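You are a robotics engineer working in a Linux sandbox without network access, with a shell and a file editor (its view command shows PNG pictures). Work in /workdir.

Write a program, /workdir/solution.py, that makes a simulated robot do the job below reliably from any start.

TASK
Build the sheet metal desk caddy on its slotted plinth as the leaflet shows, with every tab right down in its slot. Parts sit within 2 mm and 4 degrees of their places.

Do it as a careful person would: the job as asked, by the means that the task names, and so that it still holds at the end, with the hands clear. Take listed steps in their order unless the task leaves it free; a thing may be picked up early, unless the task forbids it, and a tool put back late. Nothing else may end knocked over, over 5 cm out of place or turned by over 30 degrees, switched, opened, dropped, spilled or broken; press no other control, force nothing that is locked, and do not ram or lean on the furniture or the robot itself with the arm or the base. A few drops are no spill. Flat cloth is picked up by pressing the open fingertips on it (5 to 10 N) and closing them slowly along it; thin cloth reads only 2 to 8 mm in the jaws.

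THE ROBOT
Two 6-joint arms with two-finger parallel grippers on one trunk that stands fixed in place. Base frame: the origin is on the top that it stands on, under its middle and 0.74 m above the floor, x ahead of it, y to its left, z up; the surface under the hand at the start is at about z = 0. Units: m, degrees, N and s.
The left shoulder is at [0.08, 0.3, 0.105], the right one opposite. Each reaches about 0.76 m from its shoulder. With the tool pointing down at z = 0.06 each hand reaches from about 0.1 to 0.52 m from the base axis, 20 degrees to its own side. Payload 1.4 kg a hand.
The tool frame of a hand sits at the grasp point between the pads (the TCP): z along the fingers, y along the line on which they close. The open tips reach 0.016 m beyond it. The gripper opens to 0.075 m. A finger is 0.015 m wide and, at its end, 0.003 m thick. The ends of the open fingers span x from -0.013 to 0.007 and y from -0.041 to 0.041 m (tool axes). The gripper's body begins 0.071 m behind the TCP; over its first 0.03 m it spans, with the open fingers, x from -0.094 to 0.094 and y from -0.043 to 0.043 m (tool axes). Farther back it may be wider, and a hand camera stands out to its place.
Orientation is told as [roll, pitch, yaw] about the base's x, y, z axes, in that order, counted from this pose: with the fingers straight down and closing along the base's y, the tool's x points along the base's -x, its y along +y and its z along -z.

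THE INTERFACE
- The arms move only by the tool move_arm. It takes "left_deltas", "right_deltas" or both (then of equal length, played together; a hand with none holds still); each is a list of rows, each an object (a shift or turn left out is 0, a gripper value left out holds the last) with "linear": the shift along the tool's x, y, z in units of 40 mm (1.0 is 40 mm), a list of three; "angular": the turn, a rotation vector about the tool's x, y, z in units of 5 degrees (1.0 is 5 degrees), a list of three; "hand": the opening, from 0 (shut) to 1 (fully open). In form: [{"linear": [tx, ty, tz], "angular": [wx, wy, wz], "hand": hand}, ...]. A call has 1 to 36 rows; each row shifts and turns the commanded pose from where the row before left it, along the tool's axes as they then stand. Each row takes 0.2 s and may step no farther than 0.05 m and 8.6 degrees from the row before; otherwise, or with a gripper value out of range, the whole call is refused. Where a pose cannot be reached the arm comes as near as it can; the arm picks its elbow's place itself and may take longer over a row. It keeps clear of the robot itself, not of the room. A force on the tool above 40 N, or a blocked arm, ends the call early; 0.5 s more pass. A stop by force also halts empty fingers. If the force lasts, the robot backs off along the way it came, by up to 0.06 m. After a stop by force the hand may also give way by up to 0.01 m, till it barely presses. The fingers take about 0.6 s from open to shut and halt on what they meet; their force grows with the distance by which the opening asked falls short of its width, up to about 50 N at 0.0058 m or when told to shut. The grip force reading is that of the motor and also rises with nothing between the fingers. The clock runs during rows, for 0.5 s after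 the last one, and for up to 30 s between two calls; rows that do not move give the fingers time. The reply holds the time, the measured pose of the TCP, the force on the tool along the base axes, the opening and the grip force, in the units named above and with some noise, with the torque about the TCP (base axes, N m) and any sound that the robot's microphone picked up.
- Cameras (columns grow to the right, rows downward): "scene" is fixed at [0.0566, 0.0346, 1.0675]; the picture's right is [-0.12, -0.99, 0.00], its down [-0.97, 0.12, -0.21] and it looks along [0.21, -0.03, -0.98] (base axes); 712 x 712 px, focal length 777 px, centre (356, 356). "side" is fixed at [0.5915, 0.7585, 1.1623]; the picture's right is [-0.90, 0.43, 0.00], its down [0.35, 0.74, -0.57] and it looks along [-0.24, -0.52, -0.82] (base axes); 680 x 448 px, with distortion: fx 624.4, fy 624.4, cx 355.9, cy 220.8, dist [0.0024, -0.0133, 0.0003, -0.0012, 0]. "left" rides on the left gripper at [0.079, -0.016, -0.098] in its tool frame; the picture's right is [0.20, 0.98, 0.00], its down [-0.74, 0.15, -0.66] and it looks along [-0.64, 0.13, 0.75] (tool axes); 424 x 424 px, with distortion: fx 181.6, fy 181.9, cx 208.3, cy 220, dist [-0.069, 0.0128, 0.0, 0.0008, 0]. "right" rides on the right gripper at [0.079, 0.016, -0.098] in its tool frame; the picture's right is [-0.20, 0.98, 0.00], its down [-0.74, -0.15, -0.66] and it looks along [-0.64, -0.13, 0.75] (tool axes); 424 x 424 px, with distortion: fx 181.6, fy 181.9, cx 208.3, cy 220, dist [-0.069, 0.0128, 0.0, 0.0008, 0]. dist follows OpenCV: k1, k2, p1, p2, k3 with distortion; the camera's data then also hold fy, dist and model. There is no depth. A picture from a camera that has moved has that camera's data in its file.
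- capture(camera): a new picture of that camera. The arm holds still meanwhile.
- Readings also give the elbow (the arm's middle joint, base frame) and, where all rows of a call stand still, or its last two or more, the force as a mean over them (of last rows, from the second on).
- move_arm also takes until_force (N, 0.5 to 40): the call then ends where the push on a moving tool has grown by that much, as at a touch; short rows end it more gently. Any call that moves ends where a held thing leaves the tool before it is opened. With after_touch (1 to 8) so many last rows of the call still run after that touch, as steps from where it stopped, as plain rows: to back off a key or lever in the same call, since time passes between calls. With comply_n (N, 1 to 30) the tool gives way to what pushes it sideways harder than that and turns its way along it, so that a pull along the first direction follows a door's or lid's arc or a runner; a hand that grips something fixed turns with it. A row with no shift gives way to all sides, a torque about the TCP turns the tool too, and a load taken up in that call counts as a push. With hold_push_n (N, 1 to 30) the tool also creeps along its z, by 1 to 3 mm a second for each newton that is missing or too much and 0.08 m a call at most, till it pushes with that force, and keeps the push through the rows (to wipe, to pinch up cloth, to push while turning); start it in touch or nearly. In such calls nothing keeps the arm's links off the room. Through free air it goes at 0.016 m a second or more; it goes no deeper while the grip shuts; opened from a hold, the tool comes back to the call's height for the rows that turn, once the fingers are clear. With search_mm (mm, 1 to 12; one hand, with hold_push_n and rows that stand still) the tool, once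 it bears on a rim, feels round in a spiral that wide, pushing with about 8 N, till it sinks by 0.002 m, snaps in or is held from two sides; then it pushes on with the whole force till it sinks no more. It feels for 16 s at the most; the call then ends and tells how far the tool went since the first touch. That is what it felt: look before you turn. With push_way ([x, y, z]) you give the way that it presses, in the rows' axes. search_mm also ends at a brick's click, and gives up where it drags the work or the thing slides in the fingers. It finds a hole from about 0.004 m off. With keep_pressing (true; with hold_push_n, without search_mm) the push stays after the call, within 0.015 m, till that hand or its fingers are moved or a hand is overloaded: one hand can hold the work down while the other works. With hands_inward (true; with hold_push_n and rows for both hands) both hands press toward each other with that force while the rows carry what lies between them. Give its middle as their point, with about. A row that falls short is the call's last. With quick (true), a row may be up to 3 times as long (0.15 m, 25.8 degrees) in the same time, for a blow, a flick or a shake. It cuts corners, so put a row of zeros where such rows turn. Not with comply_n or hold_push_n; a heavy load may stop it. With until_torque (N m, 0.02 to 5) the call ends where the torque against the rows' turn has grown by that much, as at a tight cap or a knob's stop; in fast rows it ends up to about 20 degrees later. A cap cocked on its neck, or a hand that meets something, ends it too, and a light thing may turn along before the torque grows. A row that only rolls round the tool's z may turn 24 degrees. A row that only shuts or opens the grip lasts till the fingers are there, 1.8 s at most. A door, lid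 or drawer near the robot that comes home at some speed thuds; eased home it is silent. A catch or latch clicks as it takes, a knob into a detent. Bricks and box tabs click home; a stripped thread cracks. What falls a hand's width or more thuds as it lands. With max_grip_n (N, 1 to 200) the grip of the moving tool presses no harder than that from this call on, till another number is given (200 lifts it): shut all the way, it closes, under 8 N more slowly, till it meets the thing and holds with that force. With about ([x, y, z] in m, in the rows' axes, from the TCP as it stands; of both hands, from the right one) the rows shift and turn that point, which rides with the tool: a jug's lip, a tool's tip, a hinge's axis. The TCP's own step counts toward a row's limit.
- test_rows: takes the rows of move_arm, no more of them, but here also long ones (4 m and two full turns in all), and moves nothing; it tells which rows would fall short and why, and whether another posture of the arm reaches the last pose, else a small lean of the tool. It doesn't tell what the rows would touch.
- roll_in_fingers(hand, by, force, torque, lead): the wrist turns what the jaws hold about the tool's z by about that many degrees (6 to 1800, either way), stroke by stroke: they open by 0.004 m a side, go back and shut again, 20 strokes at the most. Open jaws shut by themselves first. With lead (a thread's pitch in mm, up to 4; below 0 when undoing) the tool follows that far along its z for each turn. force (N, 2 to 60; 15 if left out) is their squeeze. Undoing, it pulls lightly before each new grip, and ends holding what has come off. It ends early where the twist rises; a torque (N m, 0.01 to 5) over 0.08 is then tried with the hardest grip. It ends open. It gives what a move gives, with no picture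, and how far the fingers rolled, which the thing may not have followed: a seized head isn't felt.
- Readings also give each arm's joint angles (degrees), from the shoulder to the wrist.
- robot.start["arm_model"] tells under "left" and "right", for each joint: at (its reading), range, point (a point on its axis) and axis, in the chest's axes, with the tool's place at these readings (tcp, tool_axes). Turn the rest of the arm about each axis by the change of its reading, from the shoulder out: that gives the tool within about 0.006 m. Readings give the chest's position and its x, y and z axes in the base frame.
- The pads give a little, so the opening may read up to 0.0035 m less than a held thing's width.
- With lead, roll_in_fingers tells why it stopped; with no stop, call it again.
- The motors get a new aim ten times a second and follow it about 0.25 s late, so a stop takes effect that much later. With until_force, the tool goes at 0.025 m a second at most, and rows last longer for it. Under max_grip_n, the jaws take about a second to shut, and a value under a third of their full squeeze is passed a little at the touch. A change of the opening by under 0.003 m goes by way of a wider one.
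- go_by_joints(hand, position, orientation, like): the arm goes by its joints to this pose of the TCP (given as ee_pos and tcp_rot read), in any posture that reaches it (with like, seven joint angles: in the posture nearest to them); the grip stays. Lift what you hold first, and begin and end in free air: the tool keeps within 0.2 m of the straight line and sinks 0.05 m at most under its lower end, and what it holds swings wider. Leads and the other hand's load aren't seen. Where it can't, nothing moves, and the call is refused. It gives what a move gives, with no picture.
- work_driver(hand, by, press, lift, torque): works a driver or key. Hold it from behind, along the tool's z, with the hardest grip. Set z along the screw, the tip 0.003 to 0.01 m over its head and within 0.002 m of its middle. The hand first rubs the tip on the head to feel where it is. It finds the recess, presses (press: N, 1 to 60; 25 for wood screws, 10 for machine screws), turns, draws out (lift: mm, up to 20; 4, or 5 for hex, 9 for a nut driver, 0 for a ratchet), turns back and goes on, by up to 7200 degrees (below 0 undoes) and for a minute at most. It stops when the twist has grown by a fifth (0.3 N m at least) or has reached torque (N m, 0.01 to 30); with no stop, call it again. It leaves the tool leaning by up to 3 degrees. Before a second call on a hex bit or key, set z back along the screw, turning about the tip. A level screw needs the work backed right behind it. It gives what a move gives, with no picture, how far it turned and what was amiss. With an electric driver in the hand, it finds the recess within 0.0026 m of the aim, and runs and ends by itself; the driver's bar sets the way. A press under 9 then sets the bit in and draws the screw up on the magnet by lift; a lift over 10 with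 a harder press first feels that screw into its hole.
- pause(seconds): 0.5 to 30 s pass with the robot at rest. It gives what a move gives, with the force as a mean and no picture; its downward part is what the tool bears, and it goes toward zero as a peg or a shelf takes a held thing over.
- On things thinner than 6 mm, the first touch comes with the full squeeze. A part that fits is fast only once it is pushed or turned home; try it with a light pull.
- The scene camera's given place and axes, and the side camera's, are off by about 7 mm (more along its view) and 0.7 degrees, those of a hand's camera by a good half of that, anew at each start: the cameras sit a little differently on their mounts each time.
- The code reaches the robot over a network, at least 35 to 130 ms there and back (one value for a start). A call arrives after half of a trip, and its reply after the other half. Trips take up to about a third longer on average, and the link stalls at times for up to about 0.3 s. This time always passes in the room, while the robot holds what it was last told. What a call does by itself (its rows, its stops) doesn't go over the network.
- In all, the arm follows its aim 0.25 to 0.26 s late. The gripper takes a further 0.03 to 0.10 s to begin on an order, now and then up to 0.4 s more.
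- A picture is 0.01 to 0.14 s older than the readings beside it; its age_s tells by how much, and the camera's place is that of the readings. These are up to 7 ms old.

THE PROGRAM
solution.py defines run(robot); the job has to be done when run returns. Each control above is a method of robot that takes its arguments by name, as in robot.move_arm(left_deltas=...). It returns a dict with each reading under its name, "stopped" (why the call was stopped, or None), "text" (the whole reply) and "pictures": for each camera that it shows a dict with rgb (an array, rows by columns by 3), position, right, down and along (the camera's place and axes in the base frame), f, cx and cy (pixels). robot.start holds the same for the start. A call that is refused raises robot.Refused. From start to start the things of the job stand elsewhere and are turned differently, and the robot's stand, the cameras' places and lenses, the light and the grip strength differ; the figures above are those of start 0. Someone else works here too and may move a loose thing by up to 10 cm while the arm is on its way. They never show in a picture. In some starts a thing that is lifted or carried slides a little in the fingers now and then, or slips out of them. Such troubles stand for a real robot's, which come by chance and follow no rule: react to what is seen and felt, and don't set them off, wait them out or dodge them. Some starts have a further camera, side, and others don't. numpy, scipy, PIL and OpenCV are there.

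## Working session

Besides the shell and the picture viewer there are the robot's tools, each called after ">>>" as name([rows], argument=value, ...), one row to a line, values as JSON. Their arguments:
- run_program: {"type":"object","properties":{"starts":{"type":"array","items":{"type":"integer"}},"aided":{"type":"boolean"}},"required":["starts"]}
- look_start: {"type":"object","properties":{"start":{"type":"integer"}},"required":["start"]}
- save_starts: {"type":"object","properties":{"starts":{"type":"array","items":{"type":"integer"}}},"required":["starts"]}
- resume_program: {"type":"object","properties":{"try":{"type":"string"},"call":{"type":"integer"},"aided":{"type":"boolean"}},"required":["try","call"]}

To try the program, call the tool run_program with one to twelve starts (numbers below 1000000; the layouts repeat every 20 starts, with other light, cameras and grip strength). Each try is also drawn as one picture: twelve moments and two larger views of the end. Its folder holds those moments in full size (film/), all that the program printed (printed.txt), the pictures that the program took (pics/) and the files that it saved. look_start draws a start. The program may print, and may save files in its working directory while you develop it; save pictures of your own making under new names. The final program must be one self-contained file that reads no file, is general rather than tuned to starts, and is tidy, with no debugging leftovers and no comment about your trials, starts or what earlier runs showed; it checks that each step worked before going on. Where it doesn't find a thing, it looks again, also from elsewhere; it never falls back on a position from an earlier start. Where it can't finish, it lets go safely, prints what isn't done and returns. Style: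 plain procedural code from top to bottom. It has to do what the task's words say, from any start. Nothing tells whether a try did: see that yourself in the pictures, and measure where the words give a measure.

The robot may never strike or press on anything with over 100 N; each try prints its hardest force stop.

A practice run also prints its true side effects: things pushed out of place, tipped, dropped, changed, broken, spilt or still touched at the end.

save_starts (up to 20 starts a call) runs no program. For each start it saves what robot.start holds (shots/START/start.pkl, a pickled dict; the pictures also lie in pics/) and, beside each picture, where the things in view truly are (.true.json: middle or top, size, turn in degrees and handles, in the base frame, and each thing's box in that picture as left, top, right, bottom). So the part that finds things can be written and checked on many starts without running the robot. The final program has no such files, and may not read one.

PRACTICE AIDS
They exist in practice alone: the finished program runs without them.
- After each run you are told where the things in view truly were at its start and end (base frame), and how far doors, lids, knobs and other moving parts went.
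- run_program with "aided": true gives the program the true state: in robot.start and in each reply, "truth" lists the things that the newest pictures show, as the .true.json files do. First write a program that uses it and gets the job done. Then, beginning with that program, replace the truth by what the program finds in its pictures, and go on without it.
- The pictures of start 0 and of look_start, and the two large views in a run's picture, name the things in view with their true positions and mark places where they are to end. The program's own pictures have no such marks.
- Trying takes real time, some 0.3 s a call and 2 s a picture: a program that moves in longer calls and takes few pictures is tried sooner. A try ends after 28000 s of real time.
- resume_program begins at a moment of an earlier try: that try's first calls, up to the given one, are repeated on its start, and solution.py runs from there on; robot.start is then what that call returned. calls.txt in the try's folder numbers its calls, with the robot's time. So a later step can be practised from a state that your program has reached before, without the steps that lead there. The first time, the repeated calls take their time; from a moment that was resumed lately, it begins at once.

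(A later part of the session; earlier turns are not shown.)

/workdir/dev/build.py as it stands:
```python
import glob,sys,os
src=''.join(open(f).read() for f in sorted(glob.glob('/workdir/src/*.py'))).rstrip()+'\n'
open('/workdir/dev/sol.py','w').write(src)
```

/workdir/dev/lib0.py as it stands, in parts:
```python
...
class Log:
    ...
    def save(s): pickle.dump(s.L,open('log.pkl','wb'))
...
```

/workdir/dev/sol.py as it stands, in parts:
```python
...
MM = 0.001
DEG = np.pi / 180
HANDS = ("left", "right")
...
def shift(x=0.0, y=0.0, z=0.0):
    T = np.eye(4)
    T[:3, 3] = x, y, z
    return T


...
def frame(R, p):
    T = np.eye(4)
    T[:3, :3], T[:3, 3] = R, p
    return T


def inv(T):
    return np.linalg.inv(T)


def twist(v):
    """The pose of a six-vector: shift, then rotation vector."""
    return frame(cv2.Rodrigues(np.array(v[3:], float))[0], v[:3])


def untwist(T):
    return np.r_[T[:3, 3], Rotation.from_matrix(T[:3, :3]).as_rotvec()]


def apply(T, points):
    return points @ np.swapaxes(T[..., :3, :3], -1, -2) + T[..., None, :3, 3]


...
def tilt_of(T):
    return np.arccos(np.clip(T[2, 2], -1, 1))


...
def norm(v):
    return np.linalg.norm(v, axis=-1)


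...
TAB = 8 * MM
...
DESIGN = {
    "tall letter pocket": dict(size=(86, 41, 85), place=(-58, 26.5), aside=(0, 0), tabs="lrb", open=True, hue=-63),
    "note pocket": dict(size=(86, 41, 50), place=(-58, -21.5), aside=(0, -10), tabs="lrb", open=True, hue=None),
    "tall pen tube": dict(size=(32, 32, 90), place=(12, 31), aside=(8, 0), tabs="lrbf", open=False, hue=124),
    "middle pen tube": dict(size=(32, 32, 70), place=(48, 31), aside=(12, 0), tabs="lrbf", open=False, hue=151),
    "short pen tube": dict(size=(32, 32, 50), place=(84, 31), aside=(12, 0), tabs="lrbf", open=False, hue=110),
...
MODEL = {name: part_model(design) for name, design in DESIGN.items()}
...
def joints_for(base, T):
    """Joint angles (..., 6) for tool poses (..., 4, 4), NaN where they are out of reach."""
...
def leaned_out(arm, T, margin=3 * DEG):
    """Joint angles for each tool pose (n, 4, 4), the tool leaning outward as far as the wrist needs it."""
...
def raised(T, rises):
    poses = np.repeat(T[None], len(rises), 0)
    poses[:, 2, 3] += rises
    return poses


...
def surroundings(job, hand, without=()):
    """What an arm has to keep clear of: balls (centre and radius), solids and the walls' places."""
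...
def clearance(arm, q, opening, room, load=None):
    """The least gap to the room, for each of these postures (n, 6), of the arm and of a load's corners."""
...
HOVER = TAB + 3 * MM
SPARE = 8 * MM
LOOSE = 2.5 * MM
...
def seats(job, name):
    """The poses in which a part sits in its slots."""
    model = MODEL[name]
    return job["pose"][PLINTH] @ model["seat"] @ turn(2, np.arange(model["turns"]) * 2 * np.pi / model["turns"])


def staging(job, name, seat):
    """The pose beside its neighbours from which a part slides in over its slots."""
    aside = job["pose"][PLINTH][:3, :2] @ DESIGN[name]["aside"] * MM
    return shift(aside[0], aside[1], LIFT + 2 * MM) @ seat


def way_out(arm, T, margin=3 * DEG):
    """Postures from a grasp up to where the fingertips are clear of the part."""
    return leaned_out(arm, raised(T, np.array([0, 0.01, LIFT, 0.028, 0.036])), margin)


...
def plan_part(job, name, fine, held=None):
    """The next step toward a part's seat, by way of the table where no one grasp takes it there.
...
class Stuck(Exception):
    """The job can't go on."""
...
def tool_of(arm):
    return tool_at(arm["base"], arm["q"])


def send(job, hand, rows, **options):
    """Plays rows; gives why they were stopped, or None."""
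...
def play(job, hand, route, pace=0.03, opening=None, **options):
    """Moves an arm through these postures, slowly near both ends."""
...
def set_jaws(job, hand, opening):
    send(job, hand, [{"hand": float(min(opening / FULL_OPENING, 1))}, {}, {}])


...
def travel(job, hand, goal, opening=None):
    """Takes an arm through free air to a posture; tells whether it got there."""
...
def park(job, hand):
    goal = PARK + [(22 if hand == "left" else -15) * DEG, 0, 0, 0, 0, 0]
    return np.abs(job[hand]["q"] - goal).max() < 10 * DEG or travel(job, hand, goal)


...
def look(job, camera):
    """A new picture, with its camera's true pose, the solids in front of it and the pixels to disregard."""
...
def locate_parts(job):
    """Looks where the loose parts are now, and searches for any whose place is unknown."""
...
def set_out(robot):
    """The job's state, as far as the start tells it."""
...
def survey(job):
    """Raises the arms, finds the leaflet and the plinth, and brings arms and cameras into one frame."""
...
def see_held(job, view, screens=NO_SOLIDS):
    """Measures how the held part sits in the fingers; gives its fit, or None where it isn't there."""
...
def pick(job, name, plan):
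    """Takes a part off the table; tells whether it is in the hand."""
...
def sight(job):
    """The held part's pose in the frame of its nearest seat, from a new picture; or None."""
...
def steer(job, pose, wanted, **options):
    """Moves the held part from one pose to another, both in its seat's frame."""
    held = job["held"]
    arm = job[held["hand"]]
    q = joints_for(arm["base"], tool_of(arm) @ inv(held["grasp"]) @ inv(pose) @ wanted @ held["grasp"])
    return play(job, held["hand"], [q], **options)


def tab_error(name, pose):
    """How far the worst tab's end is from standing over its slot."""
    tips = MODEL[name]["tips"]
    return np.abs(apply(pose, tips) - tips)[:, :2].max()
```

```bash
cd /workdir && python - <<'EOF'
s=open('src/h_job.py').read()
s=s[:s.index('def tab_error')]
s+='''def press_down(job, hand, force, rows=({},) * 10):
    """Lowers a hand until it bears down with this force."""
    send(job, hand, list(rows), hold_push_n=force, push_way=(-tool_of(job[hand])[2, :3]).tolist())


def ease_up(job, hand, rise):
    """Takes the weight of a hand off what it bears on, until it has risen by so much."""
    arm = job[hand]
    start = tool_of(arm)[2, 3]
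    for _ in range(10):
        if tool_of(arm)[2, 3] > start + rise or (rise < 1 * MM and arm["force"][2] < 1.5):
            break
        play(job, hand, [joints_for(arm["base"], shift(z=2 * MM + rise) @ tool_of(arm))])


def is_seated(name, pose):
    """Whether a pose in the seat's frame is that of a part with every tab right down."""
    tips = MODEL[name]["tips"]
    misses = apply(pose, tips) - tips
    return np.abs(misses[:, :2]).max() < 2.5 * MM and misses[:, 2].max() < 1.6 * MM and tilt_of(pose) < 2.5 * DEG


def push_home(job):
    """Pushes the held part down its slots, rocking it where it sticks; gives its pose in the seat's frame."""
    hand = job["held"]["hand"]
    rocking = [{"angular": (sign * 0.3 * axis).tolist()} for axis in np.eye(3) for sign in (1, -1, -1, 1)]
    for force, rows in ((7, [{}] * 10), (10, rocking), (14, rocking)):
        press_down(job, hand, force, rows)
        pose = sight(job)
        if pose is None or is_seated(job["held"]["name"], pose):
            break
    return pose


def tap_in(job):
    """Sets the held part down on its slots, correcting each miss by sight, until it sits in them."""
    name, hand = job["held"]["name"], job["held"]["hand"]
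    chance = np.random.default_rng(len(job["failed"]))
    pose, misses = sight(job), 0
    for _ in range(45):
        if pose is None:
            return False
        error = untwist(pose) * [1, 1, 0, 1, 1, 1]
        height = pose[2, 3]
        if norm(error[:3]) > 0.015 or norm(error[3:]) > 8 * DEG:
            return False
        if height > TAB + 1.5 * MM and (norm(error[:3]) > 2 * MM or norm(error[3:]) > 2 * DEG or height > 0.018):
            steer(job, pose, shift(z=HOVER + 1 * MM), until_force=15)
            pose = sight(job)
            continue
        if TAB - 2 * MM < height < TAB + 1.5 * MM:
            misses += 1
            aim = chance.normal(0, min(0.08 * misses, 1) * MM, 2)
            steer(job, pose, shift(*aim, height + 0.011) @ twist(0.3 * error))
            if tool_of(job[hand])[2, 3] < level + 2 * MM:
                ease_up(job, hand, 2 * MM)
        if height > TAB - 2 * MM:
            press_down(job, hand, 4)
            pose = sight(job)
        else:
            pose = push_home(job)
            if pose is not None and is_seated(name, pose):
                print("DEV seated after", misses, "misses")
                return True
            ease_up(job, hand, HOVER)
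            pose = sight(job)
        level = tool_of(job[hand])[2, 3]
    return False


def release(job, pose):
    """Lets go of the held part, which stands at this pose, and draws the hand off it."""
    held = job["held"]
    hand, arm = held["hand"], job[held["hand"]]
    ease_up(job, hand, 0.3 * MM)
    way = way_out(arm, tool_of(arm), 0.0)
    way = way[~np.isnan(way).any(1)]
    room = surroundings(job, hand)
    gaps = np.arange(LOOSE, SPARE, 1 * MM)
    fits = [min(gap, clearance(arm, way, held["width"] + 2 * gap, room).min()) for gap in gaps]
    print("DEV release gap", gaps[np.argmax(fits)] / MM, max(fits) / MM)
    set_jaws(job, hand, held["width"] + 2 * gaps[np.argmax(fits)])
    job["held"], job["pose"][held["name"]] = None, pose
    play(job, hand, way[1:])


def seat_part(job, seat):
    """Carries the held part to its seat and leaves it there; tells whether it did."""
    held = job["held"]
    name, hand, arm = held["name"], held["hand"], job[held["hand"]]
    stage = leaned_out(arm, (staging(job, name, seat) @ held["grasp"])[None], 0.5 * DEG)[0]
    if np.isnan(stage).any() or not travel(job, hand, stage) or not tap_in(job):
        return False
    release(job, min(seats(job, name), key=lambda pose: norm(untwist(inv(seat) @ pose)[3:])))
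    job["placed"].append(name)
    return True


def put_down(job, spot):
    """Stands the held part on the table."""
    held = job["held"]
    name, hand, arm = held["name"], held["hand"], job[held["hand"]]
    way = way_out(arm, spot @ held["grasp"], 0.5 * DEG)
    if np.isnan(way).any() or not travel(job, hand, way[2]):
        return False
    play(job, hand, [joints_for(arm["base"], shift(z=6 * MM) @ spot @ held["grasp"])], until_force=15)
    press_down(job, hand, 4)
    if tilt_of(spot) > 10 * DEG:
        job["fallen"].add(name)
    release(job, spot)
    return True


def build_in(job, name):
    """Takes one part from wherever it is to its seat."""
    for _ in range(10):
        if not job["held"]:
            for hand in HANDS:
                park(job, hand)
            locate_parts(job)
            if name not in job["pose"]:
                raise Stuck(f"the {name} is nowhere to be seen")
            for fine in (False, True):
                plan = plan_part(job, name, fine)
                if plan:
                    break
            else:
                raise Stuck(f"no grasp takes the {name} to its seat")
            print("DEV plan", name, plan["hand"], fine, plan["index"], plan["width"], plan["seat"], "t", job["reply"]["clock"])
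            job["failed"].append((name, plan["hand"], fine, plan["index"]))
            if not pick(job, name, plan):
                if job["held"]:
                    set_jaws(job, plan["hand"], plan["width"] + 2 * SPARE)
                    job["held"] = None
                    job["fallen"].add(name)
                continue
        held = job["held"]
        plan = plan_part(job, name, fine, (held["hand"], held["grasp"], held["width"]))
        if plan is None:
            raise Stuck(f"there is no place to put the {name}")
        if plan["seat"] and seat_part(job, plan["pose"]):
            return
        if not plan["seat"]:
            put_down(job, plan["pose"])
        if job["held"] and see_held(job, look(job, held["hand"])) is None:
            print("DEV dropped")
            job["held"] = None
            job["fallen"].add(name)
    raise Stuck(f"the {name} won't go into its seat")


def run(robot):
    job = set_out(robot)
    try:
        survey(job)
        for name in DESIGN:
            build_in(job, name)
    except Stuck as reason:
        print("Not done:", reason)
    for hand in HANDS:
        park(job, hand)
'''
open('src/h_job.py','w').write(s)
EOF
cat > dev/wrap.py <<'EOF'
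import sys,os,pickle,time,traceback
sys.path.insert(0,'/workdir/dev')
import sol
from lib0 import Log
def run(robot):
    R=Log(robot);t0=time.process_time()
    import builtins
    P=builtins.print
    def pr(*a,**k): P('[%d]'%(len(R.L)-1),*a,**k)
    sol.print=pr
    bi=sol.build_in
    def build_in(job,name):
        pickle.dump({k:v for k,v in job.items() if k!='robot'},open('job_%d.pkl'%(len(R.L)-1),'wb'))
        pr('==== BUILD',name,'cpu %.0f'%(time.process_time()-t0))
        return bi(job,name)
    sol.build_in=build_in
    try: sol.run(R)
    finally:
        R.save();P('cpu %.0f calls %d'%(time.process_time()-t0,len(R.L)))
EOF
cp dev/wrap.py solution.py; python dev/build.py; python -c "
import sys;sys.path.insert(0,'dev');import sol"; df -h /workdir | tail -1; du -sh runs
```

```text
/dev/vda        252G  1.9G   80G   3% /
406M	runs
```

>>> run_program(starts=[0,2])

```text
start 0: the program crashed; ended at 207 s after 96 calls; force stops 0; side effects: dc tube tall is still touched; picture: runs/015_start0/film.png
truly, at the start (base frame, m): slotted plinth middle [0.247, 0.019, 0.009], turned -28.0 degrees; tall letter pocket middle [0.359, 0.397, 0.047], turned -65.0 degrees; note pocket middle [0.519, -0.236, 0.029], turned 78.0 degrees; tall pen tube middle [0.291, -0.234, 0.049], turned 64.0 degrees; middle pen tube middle [0.287, 0.218, 0.039], turned -174.0 degrees; short pen tube middle [0.422, -0.326, 0.029], turned -33.0 degrees; clip well middle [0.212, 0.222, 0.016], turned -75.0 degrees; ticket pocket middle [0.41, -0.165, 0.023], turned 133.0 degrees; leaflet middle [0.57, 0.094, 0.133], turned -87.0 degrees
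truly, at the end (base frame, m): slotted plinth middle [0.247, 0.019, 0.009], turned -28.0 degrees; tall letter pocket middle [0.208, 0.069, 0.057], turned -27.0 degrees; note pocket middle [0.186, 0.027, 0.039], turned -27.0 degrees; tall pen tube middle [0.272, 0.041, 0.075], turned -27.0 degrees; middle pen tube middle [0.287, 0.218, 0.039], turned -174.0 degrees; short pen tube middle [0.422, -0.326, 0.029], turned -33.0 degrees; clip well middle [0.212, 0.222, 0.016], turned -75.0 degrees; ticket pocket middle [0.41, -0.165, 0.023], turned 133.0 degrees; leaflet middle [0.57, 0.094, 0.133], turned -87.0 degrees
2  8.08  0.17 -0.4  -0.45] tips [-0.78  1.84  8.07] F [0.7 1.8 4.3]
[73] DEV held 0.97 140 [ 0.08  0.23  0.07  0.29 -0.15  0.08]
[73] DEV asm 0.91 229 [-1.4   0.21  1.54 -0.17  0.18 -0.22]
[73] DEV sight [ 0.01  0.38 -0.1  -0.04 -0.22  0.33] tips [ 0.05  0.37 -0.09] F [0.7 1.9 4.3]
[75] DEV held 0.95 142 [-0.07 -0.11  0.15 -0.24 -0.01 -0.02]
[75] DEV asm 0.92 232 [-2.26  0.11  1.45 -0.18  0.17 -0.01]
[75] DEV sight [-0.02  0.49 -0.07  0.02 -0.19  0.41] tips [ 0.02  0.49 -0.07] F [0.2 1.8 6.3]
[75] DEV seated after 1 misses
[79] DEV release gap 2.5 -50.796329797939755
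[81] ==== BUILD tall pen tube cpu 15
[83] DEV plan tall pen tube right False 44 0.032 True t 177.9
[85] DEV pick 1.00 0.99 [-6.67  4.32 -3.   -0.73  0.3   0.8 ]
[87] DEV pick 1.00 0.96 [-6.54  4.46 -2.81 -0.91  0.33  0.24]
[88] DEV down None [-0.2   0.42 -2.61  0.07 -0.27 -0.5 ]
[90] DEV lifted None 0.0315
[91] DEV held 0.85 141 [ 0.41 -0.44 -2.57  0.12  0.24 -1.14]
[93] DEV held 0.97 142 [-0.86  0.65  0.56  0.27  0.22  0.25]
[93] DEV asm 0.99 560 [-3.32 -1.77 -0.39  0.03  0.43  0.4 ]
[93] DEV sight [13.58  2.03 25.97  0.48 -0.82 -0.01] tips [13.69  2.1  25.97] F [ 0.7  0.5 -0.4]
[95] DEV held 0.94 117 [-1.44 -0.19  0.73 -0.19  0.54 -0.01]
[95] DEV asm 0.97 592 [-0.2   0.36 -0.05  0.17  0.42  0.08]
[95] DEV sight [ 0.72 -1.71  9.49 -0.91  0.45 -0.06] tips [ 0.65 -1.84  9.49] F [ 1.4  1.8 -0.1]
cpu 24 calls 97
Traceback (most recent call last):
  File "solution.py", line 17, in run
    try: sol.run(R)
         ~~~~~~~^^^
  File "/workdir/dev/sol.py", line 1618, in run
    build_in(job, name)
    ~~~~~~~~^^^^^^^^^^^
  File "solution.py", line 15, in build_in
    return bi(job,name)
  File "/workdir/dev/sol.py", line 1602, in build_in
    if plan["seat"] and seat_part(job, plan["pose"]):
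                        ~~~~~~~~~^^^^^^^^^^^^^^^^^^^
  File "/workdir/dev/sol.py", line 1553, in seat_part
    if np.isnan(stage).any() or not travel(job, hand, stage) or not tap_in(job):
                                                                    ~~~~~~^^^^^
  File "/workdir/dev/sol.py", line 1516, in tap_in
    if tool_of(job[hand])[2, 3] < level + 2 * MM:
                                  ^^^^^
UnboundLocalError: cannot access local variable 'level' where it is not associated with a value

start 2: the program crashed; ended at 256 s after 144 calls; force stops 0; side effects: dc tube mid is still touched; picture: runs/015_start2/film.png
truly, at the start (base frame, m): slotted plinth middle [0.284, -0.051, 0.009], turned 40.0 degrees; tall letter pocket middle [0.381, 0.183, 0.047], turned 0.0 degrees; note pocket middle [0.421, -0.261, 0.029], turned 64.0 degrees; tall pen tube middle [0.366, -0.388, 0.049], turned -167.0 degrees; middle pen tube middle [0.22, 0.149, 0.039], turned -101.0 degrees; short pen tube middle [0.482, -0.553, 0.029], turned 43.0 degrees; clip well middle [0.366, 0.26, 0.016], turned -38.0 degrees; ticket pocket middle [0.483, -0.356, 0.023], turned 58.0 degrees; leaflet middle [0.628, -0.122, 0.133], turned -90.0 degrees; longest green die segment middle [0.403, 0.64, 0.044], turned -90.0 degrees
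truly, at the end (base frame, m): slotted plinth middle [0.284, -0.051, 0.009], turned 40.0 degrees; tall letter pocket middle [0.222, -0.068, 0.057], turned 40.0 degrees; note pocket middle [0.253, -0.104, 0.039], turned 40.0 degrees; tall pen tube middle [0.273, -0.019, 0.059], turned -50.0 degrees; middle pen tube middle [0.3, 0.004, 0.066], turned -51.0 degrees; short pen tube middle [0.482, -0.553, 0.029], turned 43.0 degrees; clip well middle [0.366, 0.26, 0.016], turned -38.0 degrees; ticket pocket middle [0.483, -0.356, 0.023], turned 58.0 degrees; leaflet middle [0.628, -0.122, 0.133], turned -90.0 degrees
 0.06 -0.55 -0.29] F [1.1 1.5 3.7]
[122] DEV held 0.83 103 [-0.09  0.07  0.08  0.    0.08  0.02]
[122] DEV asm 0.89 542 [-0.55  0.04  0.74  0.02 -0.39 -0.05]
[122] DEV sight [ 0.08 -0.31 -0.15 -0.55  0.2   0.41] tips [ 0.05 -0.38 -0.15] F [1.5 1.7 7.8]
[122] DEV seated after 3 misses
[125] DEV release gap 2.5 -11.687028977897917
[127] ==== BUILD middle pen tube cpu 31
[129] DEV plan middle pen tube left False 4 0.032 True t 232.7
[131] DEV pick 1.00 0.95 [-2.1   7.4   0.81  1.64 -0.05 -0.77]
[133] DEV pick 1.00 0.93 [-1.43  7.8   0.82  1.57 -0.45 -0.09]
[134] DEV down None [ 0.84 -0.28 -2.75 -0.03  0.11  0.66]
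[136] DEV lifted None 0.0315
[137] DEV held 0.93 132 [ 1.18 -3.17 -3.02 -1.28 -0.71  0.87]
[139] DEV held 0.85 93 [-0.26  1.83  0.71  1.05  0.26  0.06]
[139] DEV asm 0.96 440 [-3.81  2.99 -0.2   0.21  0.37 -0.2 ]
[139] DEV sight [ -0.64 -14.17  25.66   0.34   0.41   0.43] tips [ -0.69 -14.12  25.66] F [-1.3  2.1 -2.2]
[141] DEV held 0.94 75 [ 0.22 -1.16 -0.66 -0.52 -0.17  0.2 ]
[141] DEV asm 0.93 498 [ 0.08 -0.41 -0.48  0.12  0.25  0.09]
[141] DEV sight [-2.28 -1.98 13.33 -0.03  0.11 -0.  ] tips [-2.29 -1.99 13.33] F [-0.2  0.3  0. ]
[143] DEV held 0.95 52 [-0.31  0.08  0.17 -0.06  0.24 -0.23]
[143] DEV asm 0.95 499 [ 0.4   0.1   0.03  0.08  0.23 -0.04]
[143] DEV sight [-0.3   0.52  8.41 -0.03 -0.09 -0.19] tips [-0.29  0.52  8.41] F [ 0.6 -1.5  1.2]
cpu 35 calls 145
Traceback (most recent call last):
  File "solution.py", line 17, in run
    try: sol.run(R)
         ~~~~~~~^^^
  File "/workdir/dev/sol.py", line 1618, in run
    build_in(job, name)
    ~~~~~~~~^^^^^^^^^^^
  File "solution.py", line 15, in build_in
    return bi(job,name)
  File "/workdir/dev/sol.py", line 1602, in build_in
    if plan["seat"] and seat_part(job, plan["pose"]):
                        ~~~~~~~~~^^^^^^^^^^^^^^^^^^^
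  File "/workdir/dev/sol.py", line 1553, in seat_part
    if np.isnan(stage).any() or not travel(job, hand, stage) or not tap_in(job):
                                                                    ~~~~~~^^^^^
  File "/workdir/dev/sol.py", line 1516, in tap_in
    if tool_of(job[hand])[2, 3] < level + 2 * MM:
                                  ^^^^^
UnboundLocalError: cannot access local variable 'level' where it is not associated with a value
```

```bash
cd /workdir && python - <<'EOF'
s=open('src/h_job.py').read()
a=s.index('def press_down');b=s.index('def is_seated')
s=s[:a]+'''def press_down(job, hand, force, rows=({},) * 11):
    """Lowers a hand until it bears down with this force."""
    send(job, hand, list(rows), hold_push_n=force, push_way=(-tool_of(job[hand])[2, :3]).tolist())


def rise(job, hand, step):
    arm = job[hand]
    play(job, hand, leaned_out(arm, raised(tool_of(arm), [step]), -1.5 * DEG))


def ease_off(job, hand):
    """Takes a hand's weight off what it bears on, without lifting it."""
    arm = job[hand]
    level = tool_of(arm)[2, 3]
    for _ in range(8):
        if arm["force"][2] < 1.5 or tool_of(arm)[2, 3] > level + 0.4 * MM:
            break
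        rise(job, hand, 2.5 * MM)


'''+s[b:]
a=s.index('def tap_in');b=s.index('def release')
s=s[:a]+'''def is_near(pose, mm, degrees):
    """Whether a pose in the seat's frame lies so near to straight over the slots."""
    return pose is not None and norm(pose[:2, 3]) < mm * MM and norm(untwist(pose)[3:]) < degrees * DEG


def hover(job):
    """Brings the held part from beside its seat to just over its slots; tells whether it is there."""
    for _ in range(5):
        pose = sight(job)
        if not is_near(pose, 25, 20):
            return False
        if is_near(pose, 2, 2) and pose[2, 3] < TAB + 9 * MM:
            return True
        steer(job, pose, shift(z=TAB + 6 * MM), until_force=15)
    return is_near(pose, 4, 3)


def tap_in(job):
    """Sets the held part down on its slots, correcting each miss by sight, until it sits in them."""
    name, hand = job["held"]["name"], job["held"]["hand"]
    chance = np.random.default_rng(len(job["failed"]))
    for misses in range(30):
        press_down(job, hand, 4)
        pose = sight(job)
        if is_near(pose, 8, 6) and pose[2, 3] < TAB - 2 * MM:
            pose = push_home(job)
            if pose is not None and is_seated(name, pose):
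                print("DEV seated after", misses, "misses")
                return True
        if not is_near(pose, 8, 6):
            return False
        clear = tool_of(job[hand])[2, 3] - pose[2, 3] + TAB + 2 * MM
        aim = chance.normal(0, min(0.08 * misses, 1) * MM, 2)
        steer(job, pose, shift(*aim, TAB + 11 * MM) @ twist(0.3 * untwist(pose) * [1, 1, 0, 1, 1, 1]))
        for _ in range(4):
            if tool_of(job[hand])[2, 3] < clear:
                rise(job, hand, 4 * MM)
    return False


'''+s[b:]
s=s.replace("    ease_up(job, hand, 0.3 * MM)\n","    ease_off(job, hand)\n").replace("room = surroundings(job, hand)\n    gaps","room = surroundings(job, hand, [held[\"name\"]])\n    gaps")
s=s.replace("not travel(job, hand, stage) or not tap_in(job)","not (travel(job, hand, stage) and hover(job) and tap_in(job))")
open('src/h_job.py','w').write(s)
EOF
python dev/build.py
```

```text
(no output)
```

>>> run_program(starts=[0,2,1,3])

```text
start 0: the program ran to its end; ended at 1461 s after 1119 calls; force stops 0; side effects: dc tube tall is still touched; picture: runs/016_start0/film.png
truly, at the start (base frame, m): slotted plinth middle [0.247, 0.019, 0.009], turned -28.0 degrees; tall letter pocket middle [0.359, 0.397, 0.047], turned -65.0 degrees; note pocket middle [0.519, -0.236, 0.029], turned 78.0 degrees; tall pen tube middle [0.291, -0.234, 0.049], turned 64.0 degrees; middle pen tube middle [0.287, 0.218, 0.039], turned -174.0 degrees; short pen tube middle [0.422, -0.326, 0.029], turned -33.0 degrees; clip well middle [0.212, 0.222, 0.016], turned -75.0 degrees; ticket pocket middle [0.41, -0.165, 0.023], turned 133.0 degrees; leaflet middle [0.57, 0.094, 0.133], turned -87.0 degrees
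truly, at the end (base frame, m): slotted plinth middle [0.248, 0.019, 0.009], turned -28.0 degrees; tall letter pocket middle [0.209, 0.07, 0.057], turned -28.0 degrees; note pocket middle [0.187, 0.027, 0.039], turned -28.0 degrees; tall pen tube middle [0.305, -0.359, 0.243], turned -16.0 degrees; middle pen tube middle [0.287, 0.218, 0.039], turned -174.0 degrees; short pen tube middle [0.422, -0.326, 0.029], turned -33.0 degrees; clip well middle [0.212, 0.222, 0.016], turned -75.0 degrees; ticket pocket middle [0.41, -0.165, 0.023], turned 133.0 degrees
] DEV asm 0.97 588 [-0.42 -0.34 -0.73  0.11  0.22  0.15]
[1084] DEV sight [ 0.2   2.05  9.93  0.53 -0.14 -0.25] tips [0.22 2.13 9.93] F [ 1.  -0.9  5.2]
[1087] DEV held 0.92 105 [-0.05  0.03  0.09  0.   -0.02  0.13]
[1087] DEV asm 0.97 593 [ 0.46  0.29 -0.65  0.35  0.19  0.  ]
[1087] DEV sight [-1.1  -0.12  9.82 -0.13 -0.05  0.31] tips [-1.09 -0.13  9.82] F [2.6 0.7 5.1]
[1090] DEV held 0.91 105 [ 0.02  0.   -0.06  0.03  0.03 -0.1 ]
[1090] DEV asm 0.96 554 [ 1.05 -0.45 -0.61  0.32  0.19 -0.16]
[1090] DEV sight [-1.2  -0.55  9.73 -0.12 -0.    0.21] tips [-1.2  -0.57  9.73] F [0.6 1.5 5.3]
[1093] DEV held 0.91 104 [ 0.01 -0.01 -0.01 -0.02 -0.   -0.02]
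[1093] DEV asm 0.96 533 [ 0.53 -0.28 -0.68  0.3   0.22 -0.03]
[1093] DEV sight [-1.21 -0.72  9.79 -0.07 -0.03  0.19] tips [-1.21 -0.73  9.79] F [0.7 2.3 4.3]
[1096] DEV held 0.90 104 [-0.03 -0.02  0.05 -0.03 -0.    0.05]
[1096] DEV asm 0.96 574 [ 1.09  0.08 -0.89  0.34  0.17 -0.09]
[1096] DEV sight [-1.23 -0.32  9.76 -0.25  0.08  0.39] tips [-1.24 -0.35  9.76] F [1.3 1.3 4.5]
[1099] DEV held 0.90 104 [ 0.05 -0.07 -0.05 -0.02  0.01 -0.08]
[1099] DEV asm 0.95 535 [ 0.33 -0.35 -0.67  0.27  0.14  0.03]
[1099] DEV sight [-0.2  -1.12  9.66 -0.25  0.03  0.02] tips [-0.2  -1.15  9.66] F [-0.3  1.5  4.2]
[1103] DEV held 0.92 113 [ 0.11  0.03 -0.07  0.02 -0.05  0.04]
[1103] DEV asm 0.93 560 [ 0.39 -0.4  -0.91  0.11  0.22 -0.04]
[1103] DEV sight [ 1.34  3.4   9.82  0.2  -0.16  0.01] tips [1.37 3.43 9.82] F [0.4 1.2 4.6]
[1106] DEV held 0.90 108 [-0.1   0.16  0.06  0.12  0.03 -0.02]
[1106] DEV asm 0.95 565 [-0.1  -0.07 -0.63  0.26  0.24  0.03]
[1106] DEV sight [ 2.03  0.11  9.8   0.16 -0.01 -0.22] tips [2.04 0.14 9.8 ] F [1.2 1.1 3.5]
[1110] DEV held 0.93 114 [ 0.1  -0.06 -0.07 -0.05 -0.02  0.02]
[1110] DEV asm 0.96 566 [ 0.28 -0.18 -0.96  0.09  0.23 -0.05]
[1110] DEV sight [ 2.24  1.26  9.89  0.18  0.01 -0.15] tips [2.23 1.28 9.89] F [1.  1.9 4.5]
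[1113] DEV held 0.92 110 [-0.28  0.25  0.15  0.15  0.09  0.16]
[1113] DEV asm 0.96 522 [-0.   -0.16 -0.68  0.29  0.27  0.12]
[1113] DEV sight [ 1.46 -2.04  9.85 -0.09  0.13 -0.06] tips [ 1.45 -2.06  9.85] F [ 1.1 -0.2  5.4]
[1116] DEV held 0.93 112 [-0.07 -0.03 -0.01 -0.03  0.04 -0.02]
[1116] DEV asm 0.96 517 [-0.68 -0.07 -0.72  0.27  0.29  0.17]
[1116] DEV sight [ 3.15 -2.54 10.01 -0.06 -0.28 -0.11] tips [ 3.19 -2.54 10.01] F [1.5 1.2 4.9]
[1118] DEV held 0.74 123 [ 0.1  -0.01 -0.02  0.   -0.04 -0.14]
[1118] Not done: the tall pen tube won't go into its seat
cpu 103 calls 1120

start 2: the program ran to its end; ended at 352 s after 176 calls; force stops 0; side effects: none; picture: runs/016_start2/film.png
truly, at the start (base frame, m): slotted plinth middle [0.284, -0.051, 0.009], turned 40.0 degrees; tall letter pocket middle [0.381, 0.183, 0.047], turned 0.0 degrees; note pocket middle [0.421, -0.261, 0.029], turned 64.0 degrees; tall pen tube middle [0.366, -0.388, 0.049], turned -167.0 degrees; middle pen tube middle [0.22, 0.149, 0.039], turned -101.0 degrees; short pen tube middle [0.482, -0.553, 0.029], turned 43.0 degrees; clip well middle [0.366, 0.26, 0.016], turned -38.0 degrees; ticket pocket middle [0.483, -0.356, 0.023], turned 58.0 degrees; leaflet middle [0.628, -0.122, 0.133], turned -90.0 degrees; longest green die segment middle [0.403, 0.64, 0.044], turned -90.0 degrees
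truly, at the end (base frame, m): slotted plinth middle [0.286, -0.048, 0.009], turned 39.0 degrees; tall letter pocket middle [0.224, -0.064, 0.057], turned 39.0 degrees; note pocket middle [0.255, -0.101, 0.039], turned 39.0 degrees; tall pen tube middle [0.276, -0.017, 0.059], turned -51.0 degrees; middle pen tube middle [0.139, 0.328, 0.016], turned -89.0 degrees; short pen tube middle [0.482, -0.553, 0.029], turned 43.0 degrees; clip well middle [0.366, 0.26, 0.016], turned -38.0 degrees; ticket pocket middle [0.483, -0.356, 0.023], turned 58.0 degrees; end stop middle [0.318, 0.628, 0.047], turned -90.0 degrees; longest green die segment middle [0.403, 0.64, 0.044], turned -90.0 degrees; short green die segment middle [0.317, 0.692, 0.044], turned -90.0 degrees; middle green die segment middle [0.317, 0.75, 0.044], turned -90.0 degrees
2]
[137] DEV held 0.66 97 [-0.86  7.4   4.68  3.08  0.63  0.67]
[139] DEV held 0.91 84 [-0.15 -4.5  -2.61 -1.75  0.15 -0.91]
[139] DEV asm 0.93 488 [ 4.07  0.87 -0.36  0.25 -0.04  0.36]
[139] DEV sight [-1.76 -8.4  11.36 -0.76  0.38 -1.37] tips [-1.81 -8.5  11.36] F [-1.7  1.  -2.3]
[141] DEV held 0.96 87 [ 1.2  -2.74 -1.58 -1.18 -0.89  0.53]
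[141] DEV asm 0.94 486 [-3.61 -0.29 -0.07  0.2   0.2  -0.37]
[141] DEV sight [ -0.15 -11.57  10.92  -2.59  -0.86   0.76] tips [ -0.03 -11.93  10.93] F [-0.1 -0.3  0.6]
[143] DEV held 0.93 65 [-0.15 -0.37 -0.08 -0.26  0.1  -0.12]
[143] DEV asm 0.93 498 [-0.57 -0.48 -0.07  0.09  0.34  0.04]
[143] DEV sight [ 1.7  -1.62 14.51 -0.6  -0.43  0.29] tips [ 1.76 -1.7  14.51] F [ 2.  -1.1  0.2]
[145] DEV held 0.90 62 [-0.19  0.1   0.03  0.07  0.14 -0.11]
[145] DEV asm 0.94 462 [ 0.19 -0.03 -0.26  0.13  0.34  0.01]
[145] DEV sight [ 1.35  0.25 14.15 -0.19  0.05 -0.13] tips [ 1.34  0.23 14.15] F [ 0.7  0.  -1.2]
[147] DEV held 0.88 46 [ 0.11  2.76  4.75 -1.89 -0.08 -0.22]
[147] DEV asm 0.94 462 [-0.09 -0.02 -0.41  0.08  0.32 -0.  ]
[147] DEV sight [ 0.6   3.2  13.42 -2.05  0.29 -0.3 ] tips [ 0.56  2.92 13.43] F [ 1.5 -0.9  4.3]
[150] DEV held 0.97 56 [-0.34 -2.47 -4.53  1.74  0.25  0.18]
[150] DEV asm 0.93 465 [ 2.17 -0.24 -0.5   0.09  0.34  0.23]
[150] DEV sight [-0.54  2.52  9.06  1.34  0.82 -0.32] tips [-0.66  2.7   9.06] F [ 0.5 -1.3  4.1]
[153] DEV held 0.93 50 [ 0.32 -0.53 -0.33 -0.24 -0.27  0.  ]
[153] DEV asm 0.94 505 [-1.13  0.19 -0.7   0.14  0.31 -0.11]
[153] DEV sight [-0.93 -0.3   8.58  0.6   0.18 -0.31] tips [-0.96 -0.21  8.58] F [-0.8  1.6  3. ]
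[156] DEV held 0.91 52 [ 0.22  0.2  -0.01  0.23 -0.15  0.14]
[156] DEV asm 0.93 498 [-0.24 -0.06 -0.58  0.12  0.3  -0.11]
[156] DEV sight [-0.18 -1.31  8.5   0.49  0.06  0.35] tips [-0.19 -1.24  8.5 ] F [ 1.4 -1.4  4.7]
[159] DEV held 0.85 47 [ 0.13 -0.18 -0.16 -0.04 -0.08  0.18]
[159] DEV asm 0.94 495 [-0.31 -0.04 -0.68  0.15  0.33  0.01]
[159] DEV sight [-0.47 -1.33  8.45  0.13 -0.02  0.31] tips [-0.47 -1.31  8.45] F [ 1.2 -0.4  4.4]
[162] DEV held 0.85 47 [ 0.02  0.11  0.14 -0.03 -0.01 -0.17]
[162] DEV asm 0.93 495 [ 0.3  -0.   -0.63  0.14  0.32  0.04]
[162] DEV sight [-0.64 -0.36  8.6   0.13 -0.02  0.08] tips [-0.64 -0.34  8.6 ] F [ 0.6 -1.4  5. ]
[166] DEV held 0.86 36 [ 0.23  0.02 -0.01  0.02 -0.27  0.59]
[167] DEV held 0.59 122 [ -0.68   7.16   8.22 -16.61   0.36  -0.4 ]
[167] DEV dropped
[175] Not done: no grasp takes the middle pen tube to its seat
cpu 77 calls 177

start 1: the program ran to its end; ended at 1814 s after 935 calls; force stops 0; side effects: none; picture: runs/016_start1/film.png
truly, at the start (base frame, m): slotted plinth middle [0.388, -0.057, 0.009], turned 80.0 degrees; tall letter pocket middle [0.208, -0.069, 0.047], turned 78.0 degrees; note pocket middle [0.446, -0.516, 0.029], turned 31.0 degrees; tall pen tube middle [0.35, -0.31, 0.049], turned 5.0 degrees; middle pen tube middle [0.374, 0.168, 0.039], turned 31.0 degrees; short pen tube middle [0.26, -0.176, 0.029], turned -129.0 degrees; clip well middle [0.458, 0.196, 0.016], turned -141.0 degrees; ticket pocket middle [0.268, -0.27, 0.023], turned -113.0 degrees; leaflet middle [0.606, -0.092, 0.133], turned -89.0 degrees
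truly, at the end (base frame, m): slotted plinth middle [0.389, -0.056, 0.009], turned 80.0 degrees; tall letter pocket middle [0.352, -0.108, 0.057], turned 80.0 degrees; note pocket middle [0.399, -0.117, 0.039], turned 79.0 degrees; tall pen tube middle [0.36, -0.039, 0.059], turned 80.0 degrees; middle pen tube middle [0.367, -0.003, 0.049], turned -10.0 degrees; short pen tube middle [0.373, 0.032, 0.039], turned 80.0 degrees; clip well middle [0.417, -0.044, 0.026], turned 80.0 degrees; ticket pocket middle [0.428, 0.013, 0.033], turned 79.0 degrees
[874] DEV lifted None 0.049
[875] DEV held 0.88 188 [ 0.18 -0.66 -1.42 -0.31 -0.12 -0.11]
[881] DEV release gap 7.5 7.5
[886] DEV lost ticket pocket None
[899] DEV plan ticket pocket left False 5 0.05 True t 1748.1
[901] DEV pick 0.99 0.96 [ 0.11  1.63  0.42 -0.55 -0.14 -0.13]
[902] DEV down None [-1.48 -0.74 -0.61  0.1   0.24  0.01]
[904] DEV lifted None 0.0494
[905] DEV held 0.88 140 [ 0.24  0.93 -0.54 -0.81 -0.26  0.04]
[908] DEV held 0.90 135 [-0.42  0.2   0.4  -0.39  0.67 -0.29]
[908] DEV asm 0.96 494 [ 1.61 -0.19  0.05 -0.26  0.35 -0.14]
[908] DEV sight [ 3.   -2.15 25.72  0.09  0.66 -0.16] tips [ 2.91 -2.13 25.72] F [ 1.2 -0.9  0.5]
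[910] DEV held 0.96 112 [ 0.17 -0.77  0.37 -1.18 -0.42  0.63]
[910] DEV asm 0.98 464 [-0.39  0.16  0.04 -0.28  0.25 -0.07]
[910] DEV sight [ 1.5  -0.82 13.45 -1.13 -0.24  0.36] tips [ 1.53 -0.98 13.45] F [ 2.6 -2.   0.5]
[912] DEV held 0.93 83 [ 0.05 -0.04 -0.03  0.05 -0.11  0.15]
[912] DEV asm 0.98 433 [-0.03  0.13 -0.45 -0.24  0.26  0.03]
[912] DEV sight [ 1.23 -1.58  8.67 -1.4  -0.31  0.49] tips [ 1.27 -1.78  8.67] F [ 2.6 -2.7  4.2]
[915] DEV held 0.95 61 [ 0.06  0.52  0.15  0.25 -0.36 -0.17]
[915] DEV asm 0.97 398 [ 0.25 -0.59 -0.78 -0.16  0.35  0.07]
[915] DEV sight [ 0.38 -0.92  0.99 -0.67 -0.69  0.25] tips [ 0.48 -1.01  1.  ] F [ 0.3 -0.2  4.1]
[917] DEV held 0.97 58 [-0.42  1.16  1.08 -0.09 -0.25  0.38]
[917] DEV asm 0.97 398 [-0.23 -0.61 -1.09 -0.16  0.37  0.03]
[917] DEV sight [-0.06  0.26  2.02 -1.07 -0.8   0.64] tips [0.05 0.11 2.03] F [ 0.6 -1.5  7.1]
[919] DEV held 0.95 54 [ 0.19 -0.12 -0.55  0.55  0.19 -0.26]
[919] DEV asm 0.95 386 [-0.14 -1.24 -2.44 -0.06  0.39  0.08]
[919] DEV sight [ 0.06  0.17  1.44 -1.82 -0.56  0.33] tips [ 0.14 -0.08  1.45] F [-2.   1.  11.3]
[921] DEV held 0.96 53 [-0.05 -0.17 -0.16  0.15  0.22  0.04]
[921] DEV asm 0.96 393 [-1.69 -1.64 -3.1  -0.03  0.42 -0.01]
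[921] DEV sight [-0.06  0.09  1.48 -2.02  0.04  0.23] tips [-0.07 -0.19  1.49] F [-2.8  1.5 14.6]
[928] DEV held 0.91 63 [-0.13 -0.58 -0.18 -0.26  0.47  0.14]
[928] DEV asm 0.99 408 [-1.04 -2.28 -1.17 -0.11  0.38  0.01]
[928] DEV sight [-0.42 -0.7   1.37  0.64 -0.11  0.42] tips [-0.4  -0.61  1.37] F [-1.1 -0.5  5. ]
[930] DEV held 0.92 60 [ 0.2  -0.21  0.07 -0.38 -0.36  0.04]
[930] DEV asm 0.99 409 [-0.77 -1.12 -1.74 -0.09  0.39 -0.01]
[930] DEV sight [-0.21 -0.91  1.41  0.02 -0.33  0.47] tips [-0.17 -0.9   1.41] F [-3.3  2.1  7.5]
[930] DEV seated after 2 misses
[932] DEV release gap 2.5 1.809760778309321
cpu 460 calls 936

start 3: the program ran to its end; ended at 152 s after 60 calls; force stops 0; side effects: none; picture: runs/016_start3/film.png
truly, at the start (base frame, m): slotted plinth middle [0.329, -0.158, 0.009], turned -11.0 degrees; tall letter pocket middle [0.526, 0.132, 0.047], turned 73.0 degrees; note pocket middle [0.36, -0.299, 0.029], turned 163.0 degrees; tall pen tube middle [0.415, -0.399, 0.049], turned -112.0 degrees; middle pen tube middle [0.26, 0.078, 0.039], turned 43.0 degrees; short pen tube middle [0.233, -0.512, 0.029], turned -77.0 degrees; clip well middle [0.348, 0.065, 0.016], turned 34.0 degrees; ticket pocket middle [0.398, -0.489, 0.023], turned -161.0 degrees; leaflet middle [0.606, -0.169, 0.133], turned -86.0 degrees; longest green die segment middle [0.403, 0.64, 0.044], turned -90.0 degrees
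truly, at the end (base frame, m): slotted plinth middle [0.329, -0.158, 0.009], turned -11.0 degrees; tall letter pocket middle [0.277, -0.121, 0.057], turned -10.0 degrees; note pocket middle [0.406, -0.337, 0.021], turned -77.0 degrees; tall pen tube middle [0.397, -0.459, 0.049], turned -71.0 degrees; middle pen tube middle [0.26, 0.078, 0.039], turned 43.0 degrees; short pen tube middle [0.233, -0.512, 0.029], turned -77.0 degrees; clip well middle [0.348, 0.065, 0.016], turned 34.0 degrees; ticket pocket middle [0.399, -0.49, 0.023], turned -164.0 degrees; longest green die segment middle [0.403, 0.64, 0.044], turned -90.0 degrees; leaflet middle [0.606, -0.169, 0.133], turned -86.0 degrees
[7] DEV calib left [-42.  33. -36.  81. -15. -17.] 210
[9] DEV calib left [-52. -17.  26.  59. -17. -87.] 224
[11] DEV calib left [-52.  16. -18.  78.  -3. -61.] 215
[14] DEV calib right [ 50.   1.  10.  77.  -8. -43.] 228
[17] DEV calib right [-25. -23.  28.  77.  27.  64.] 228
[20] DEV calib right [ 23. -25.  28.  78.  15. -70.] 228
[21] DEV offsets [-0.6  0.   0.1  1.4 -0.   1.6 -0.8 -0.1  0.6  3.1 -0.3  1.2] [ 0.3168 -0.1606] -11.7 worst [0.3 0.2 0.5 0.1 0.2 0.2]
[22] ==== BUILD tall letter pocket cpu 8
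[23] DEV plan tall letter pocket left False 18 0.002 True t 74.0
[26] DEV pick 0.98 0.89 [ 5.11 -0.42 -0.75 -0.17 -0.39  0.43]
[27] DEV down None [ 1.02 -0.11  2.5  -0.23  0.49 -0.  ]
[29] DEV lifted None 0.0013
[30] DEV held 0.91 236 [ 0.18 -0.36  3.1  -0.49  0.37 -0.42]
[32] DEV held 0.96 247 [-0.02  0.2   0.23  0.24 -0.08  0.05]
[32] DEV asm 0.92 152 [ 1.38 -2.08  1.74  0.04  0.13  0.02]
[32] DEV sight [ 2.87  7.39 25.94  0.66 -1.14  0.66] tips [ 3.05  7.48 25.92] F [ 0.8 -1.7  1.8]
[34] DEV held 0.97 249 [ 0.02 -0.09 -0.06 -0.13 -0.09  0.14]
[34] DEV asm 0.92 140 [-1.69  0.86  1.04  0.02  0.11  0.04]
[34] DEV sight [ 0.16  0.87 14.23  0.36 -0.06 -0.14] tips [ 0.17  0.92 14.22] F [-1.1  1.9  1.2]
[36] DEV held 0.95 228 [-0.06  0.09 -0.04  0.07  0.09 -0.18]
[36] DEV asm 0.90 138 [-0.89  1.39  1.48 -0.1   0.19  0.04]
[36] DEV sight [ 0.73 -0.73 -0.03  0.35 -0.13 -0.39] tips [ 0.74 -0.68 -0.04] F [ 1.3 -1.1  3.7]
[38] DEV held 0.94 223 [-0.08  0.07  0.02  0.03  0.08  0.03]
[38] DEV asm 0.92 143 [-1.61  1.73  1.23 -0.04  0.16 -0.02]
[38] DEV sight [ 0.65 -0.69  0.12 -0.03 -0.3  -0.3 ] tips [ 0.68 -0.7   0.12] F [ 1.2 -0.9  6.5]
[38] DEV seated after 0 misses
[41] DEV release gap 7.5 7.5
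[43] ==== BUILD note pocket cpu 12
[46] DEV plan note pocket right False 27 0.002 True t 122.4
[48] DEV pick 0.98 0.84 [-1.57  5.48  2.51  0.13 -1.96  0.26]
[50] DEV pick 0.98 0.96 [-1.65  7.23  0.06  0.33 -0.04 -0.24]
[52] DEV pick 0.98 0.93 [-1.75  6.77  0.45  0.21  0.04 -0.32]
[53] DEV down None [ 1.02  1.07 -4.04  0.51 -0.15  0.18]
[55] DEV lifted None 0.0014
[56] DEV held 0.88 219 [ 0.17  0.45 -1.62  0.18  0.17 -0.21]
[57] DEV travel stopped stopped in row 17 (right hand): the held thing left the tool; the commanded pose is now the measured one
[58] DEV held 0.42 98 [-2.18 -6.01 -3.05  5.94 -0.17  1.5 ]
[58] DEV dropped
[60] Not done: no grasp takes the note pocket to its seat
cpu 31 calls 61
```

```bash
cd /workdir; for r in runs/016_*; do echo "#### $r"; grep -E "BUILD|plan|seated|release|Not done|dropped|lost|no route|stopped|not seen|cpu|Error" $r/printed.txt; done
```

```text
#### runs/016_start0
[22] ==== BUILD tall letter pocket cpu 8
[23] DEV plan tall letter pocket left False 62 0.002 True t 78.8
[40] DEV seated after 0 misses
[43] DEV release gap 7.5 7.5
[45] ==== BUILD note pocket cpu 12
[47] DEV plan note pocket right False 63 0.002 True t 128.6
[182] DEV seated after 3 misses
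[186] DEV release gap 7.5 7.5
[188] ==== BUILD tall pen tube cpu 24
[190] DEV plan tall pen tube right False 44 0.032 True t 315.0
[1118] Not done: the tall pen tube won't go into its seat
cpu 103 calls 1120
#### runs/016_start1
[22] ==== BUILD tall letter pocket cpu 8
[23] DEV plan tall letter pocket right False 63 0.002 True t 76.2
[27] DEV lost tall letter pocket (0.8233060836791992, np.float64(0.6875))
[27] DEV part not seen
[29] DEV plan tall letter pocket right False 62 0.002 True t 97.8
[91] DEV seated after 14 misses
[94] DEV release gap 7.5 7.5
[96] ==== BUILD note pocket cpu 20
[98] DEV plan note pocket right False 63 0.002 True t 196.5
[117] DEV seated after 0 misses
[120] DEV release gap 4.5 3.919415090492027
[122] ==== BUILD tall pen tube cpu 24
[124] DEV plan tall pen tube right False 45 0.032 True t 239.3
[631] DEV seated after 13 misses
[637] DEV release gap 7.5 7.5
[639] ==== BUILD middle pen tube cpu 384
[641] DEV plan middle pen tube left False 6 0.032 True t 1206.3
[715] DEV seated after 15 misses
[718] DEV release gap 7.5 5.689116590156418
[720] ==== BUILD short pen tube cpu 392
[723] DEV plan short pen tube right False 45 0.032 True t 1319.5
[727] DEV plan short pen tube right False 5 0.032 True t 1332.9
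[746] DEV release gap 7.5 7.5
[750] DEV plan short pen tube right False 65 0.032 True t 1392.0
[768] DEV dropped
[777] DEV plan short pen tube right False 78 0.032 False t 1461.8
[791] DEV release gap 7.5 7.5
[796] DEV plan short pen tube left False 41 0.032 True t 1519.3
[804] DEV plan short pen tube left False 40 0.032 True t 1536.9
[825] DEV seated after 1 misses
[827] DEV release gap 2.5 1.4660507789176906
[829] ==== BUILD clip well cpu 435
[832] DEV plan clip well left False 88 0.002 True t 1593.6
[858] DEV seated after 3 misses
[862] DEV release gap 2.5 1.5732902724608862
[864] ==== BUILD ticket pocket cpu 443
[867] DEV plan ticket pocket right False 24 0.05 False t 1662.4
[881] DEV release gap 7.5 7.5
[886] DEV lost ticket pocket None
[899] DEV plan ticket pocket left False 5 0.05 True t 1748.1
[930] DEV seated after 2 misses
[932] DEV release gap 2.5 1.809760778309321
cpu 460 calls 936
#### runs/016_start2
[21] ==== BUILD tall letter pocket cpu 7
[22] DEV plan tall letter pocket left False 62 0.002 True t 67.0
[41] DEV seated after 0 misses
[44] DEV release gap 7.5 7.5
[46] ==== BUILD note pocket cpu 11
[48] DEV plan note pocket right False 63 0.002 True t 113.0
[83] DEV seated after 3 misses
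[87] DEV release gap 7.5 7.253249822476438
[89] ==== BUILD tall pen tube cpu 16
[91] DEV plan tall pen tube right False 4 0.032 True t 172.7
[113] DEV seated after 1 misses
[116] DEV release gap 7.5 7.5
[118] ==== BUILD middle pen tube cpu 32
[120] DEV plan middle pen tube left False 4 0.032 True t 231.5
[167] DEV dropped
[175] Not done: no grasp takes the middle pen tube to its seat
cpu 77 calls 177
#### runs/016_start3
[22] ==== BUILD tall letter pocket cpu 8
[23] DEV plan tall letter pocket left False 18 0.002 True t 74.0
[38] DEV seated after 0 misses
[41] DEV release gap 7.5 7.5
[43] ==== BUILD note pocket cpu 12
[46] DEV plan note pocket right False 27 0.002 True t 122.4
[57] DEV travel stopped stopped in row 17 (right hand): the held thing left the tool; the commanded pose is now the measured one
[58] DEV dropped
[60] Not done: no grasp takes the note pocket to its seat
cpu 31 calls 61
```

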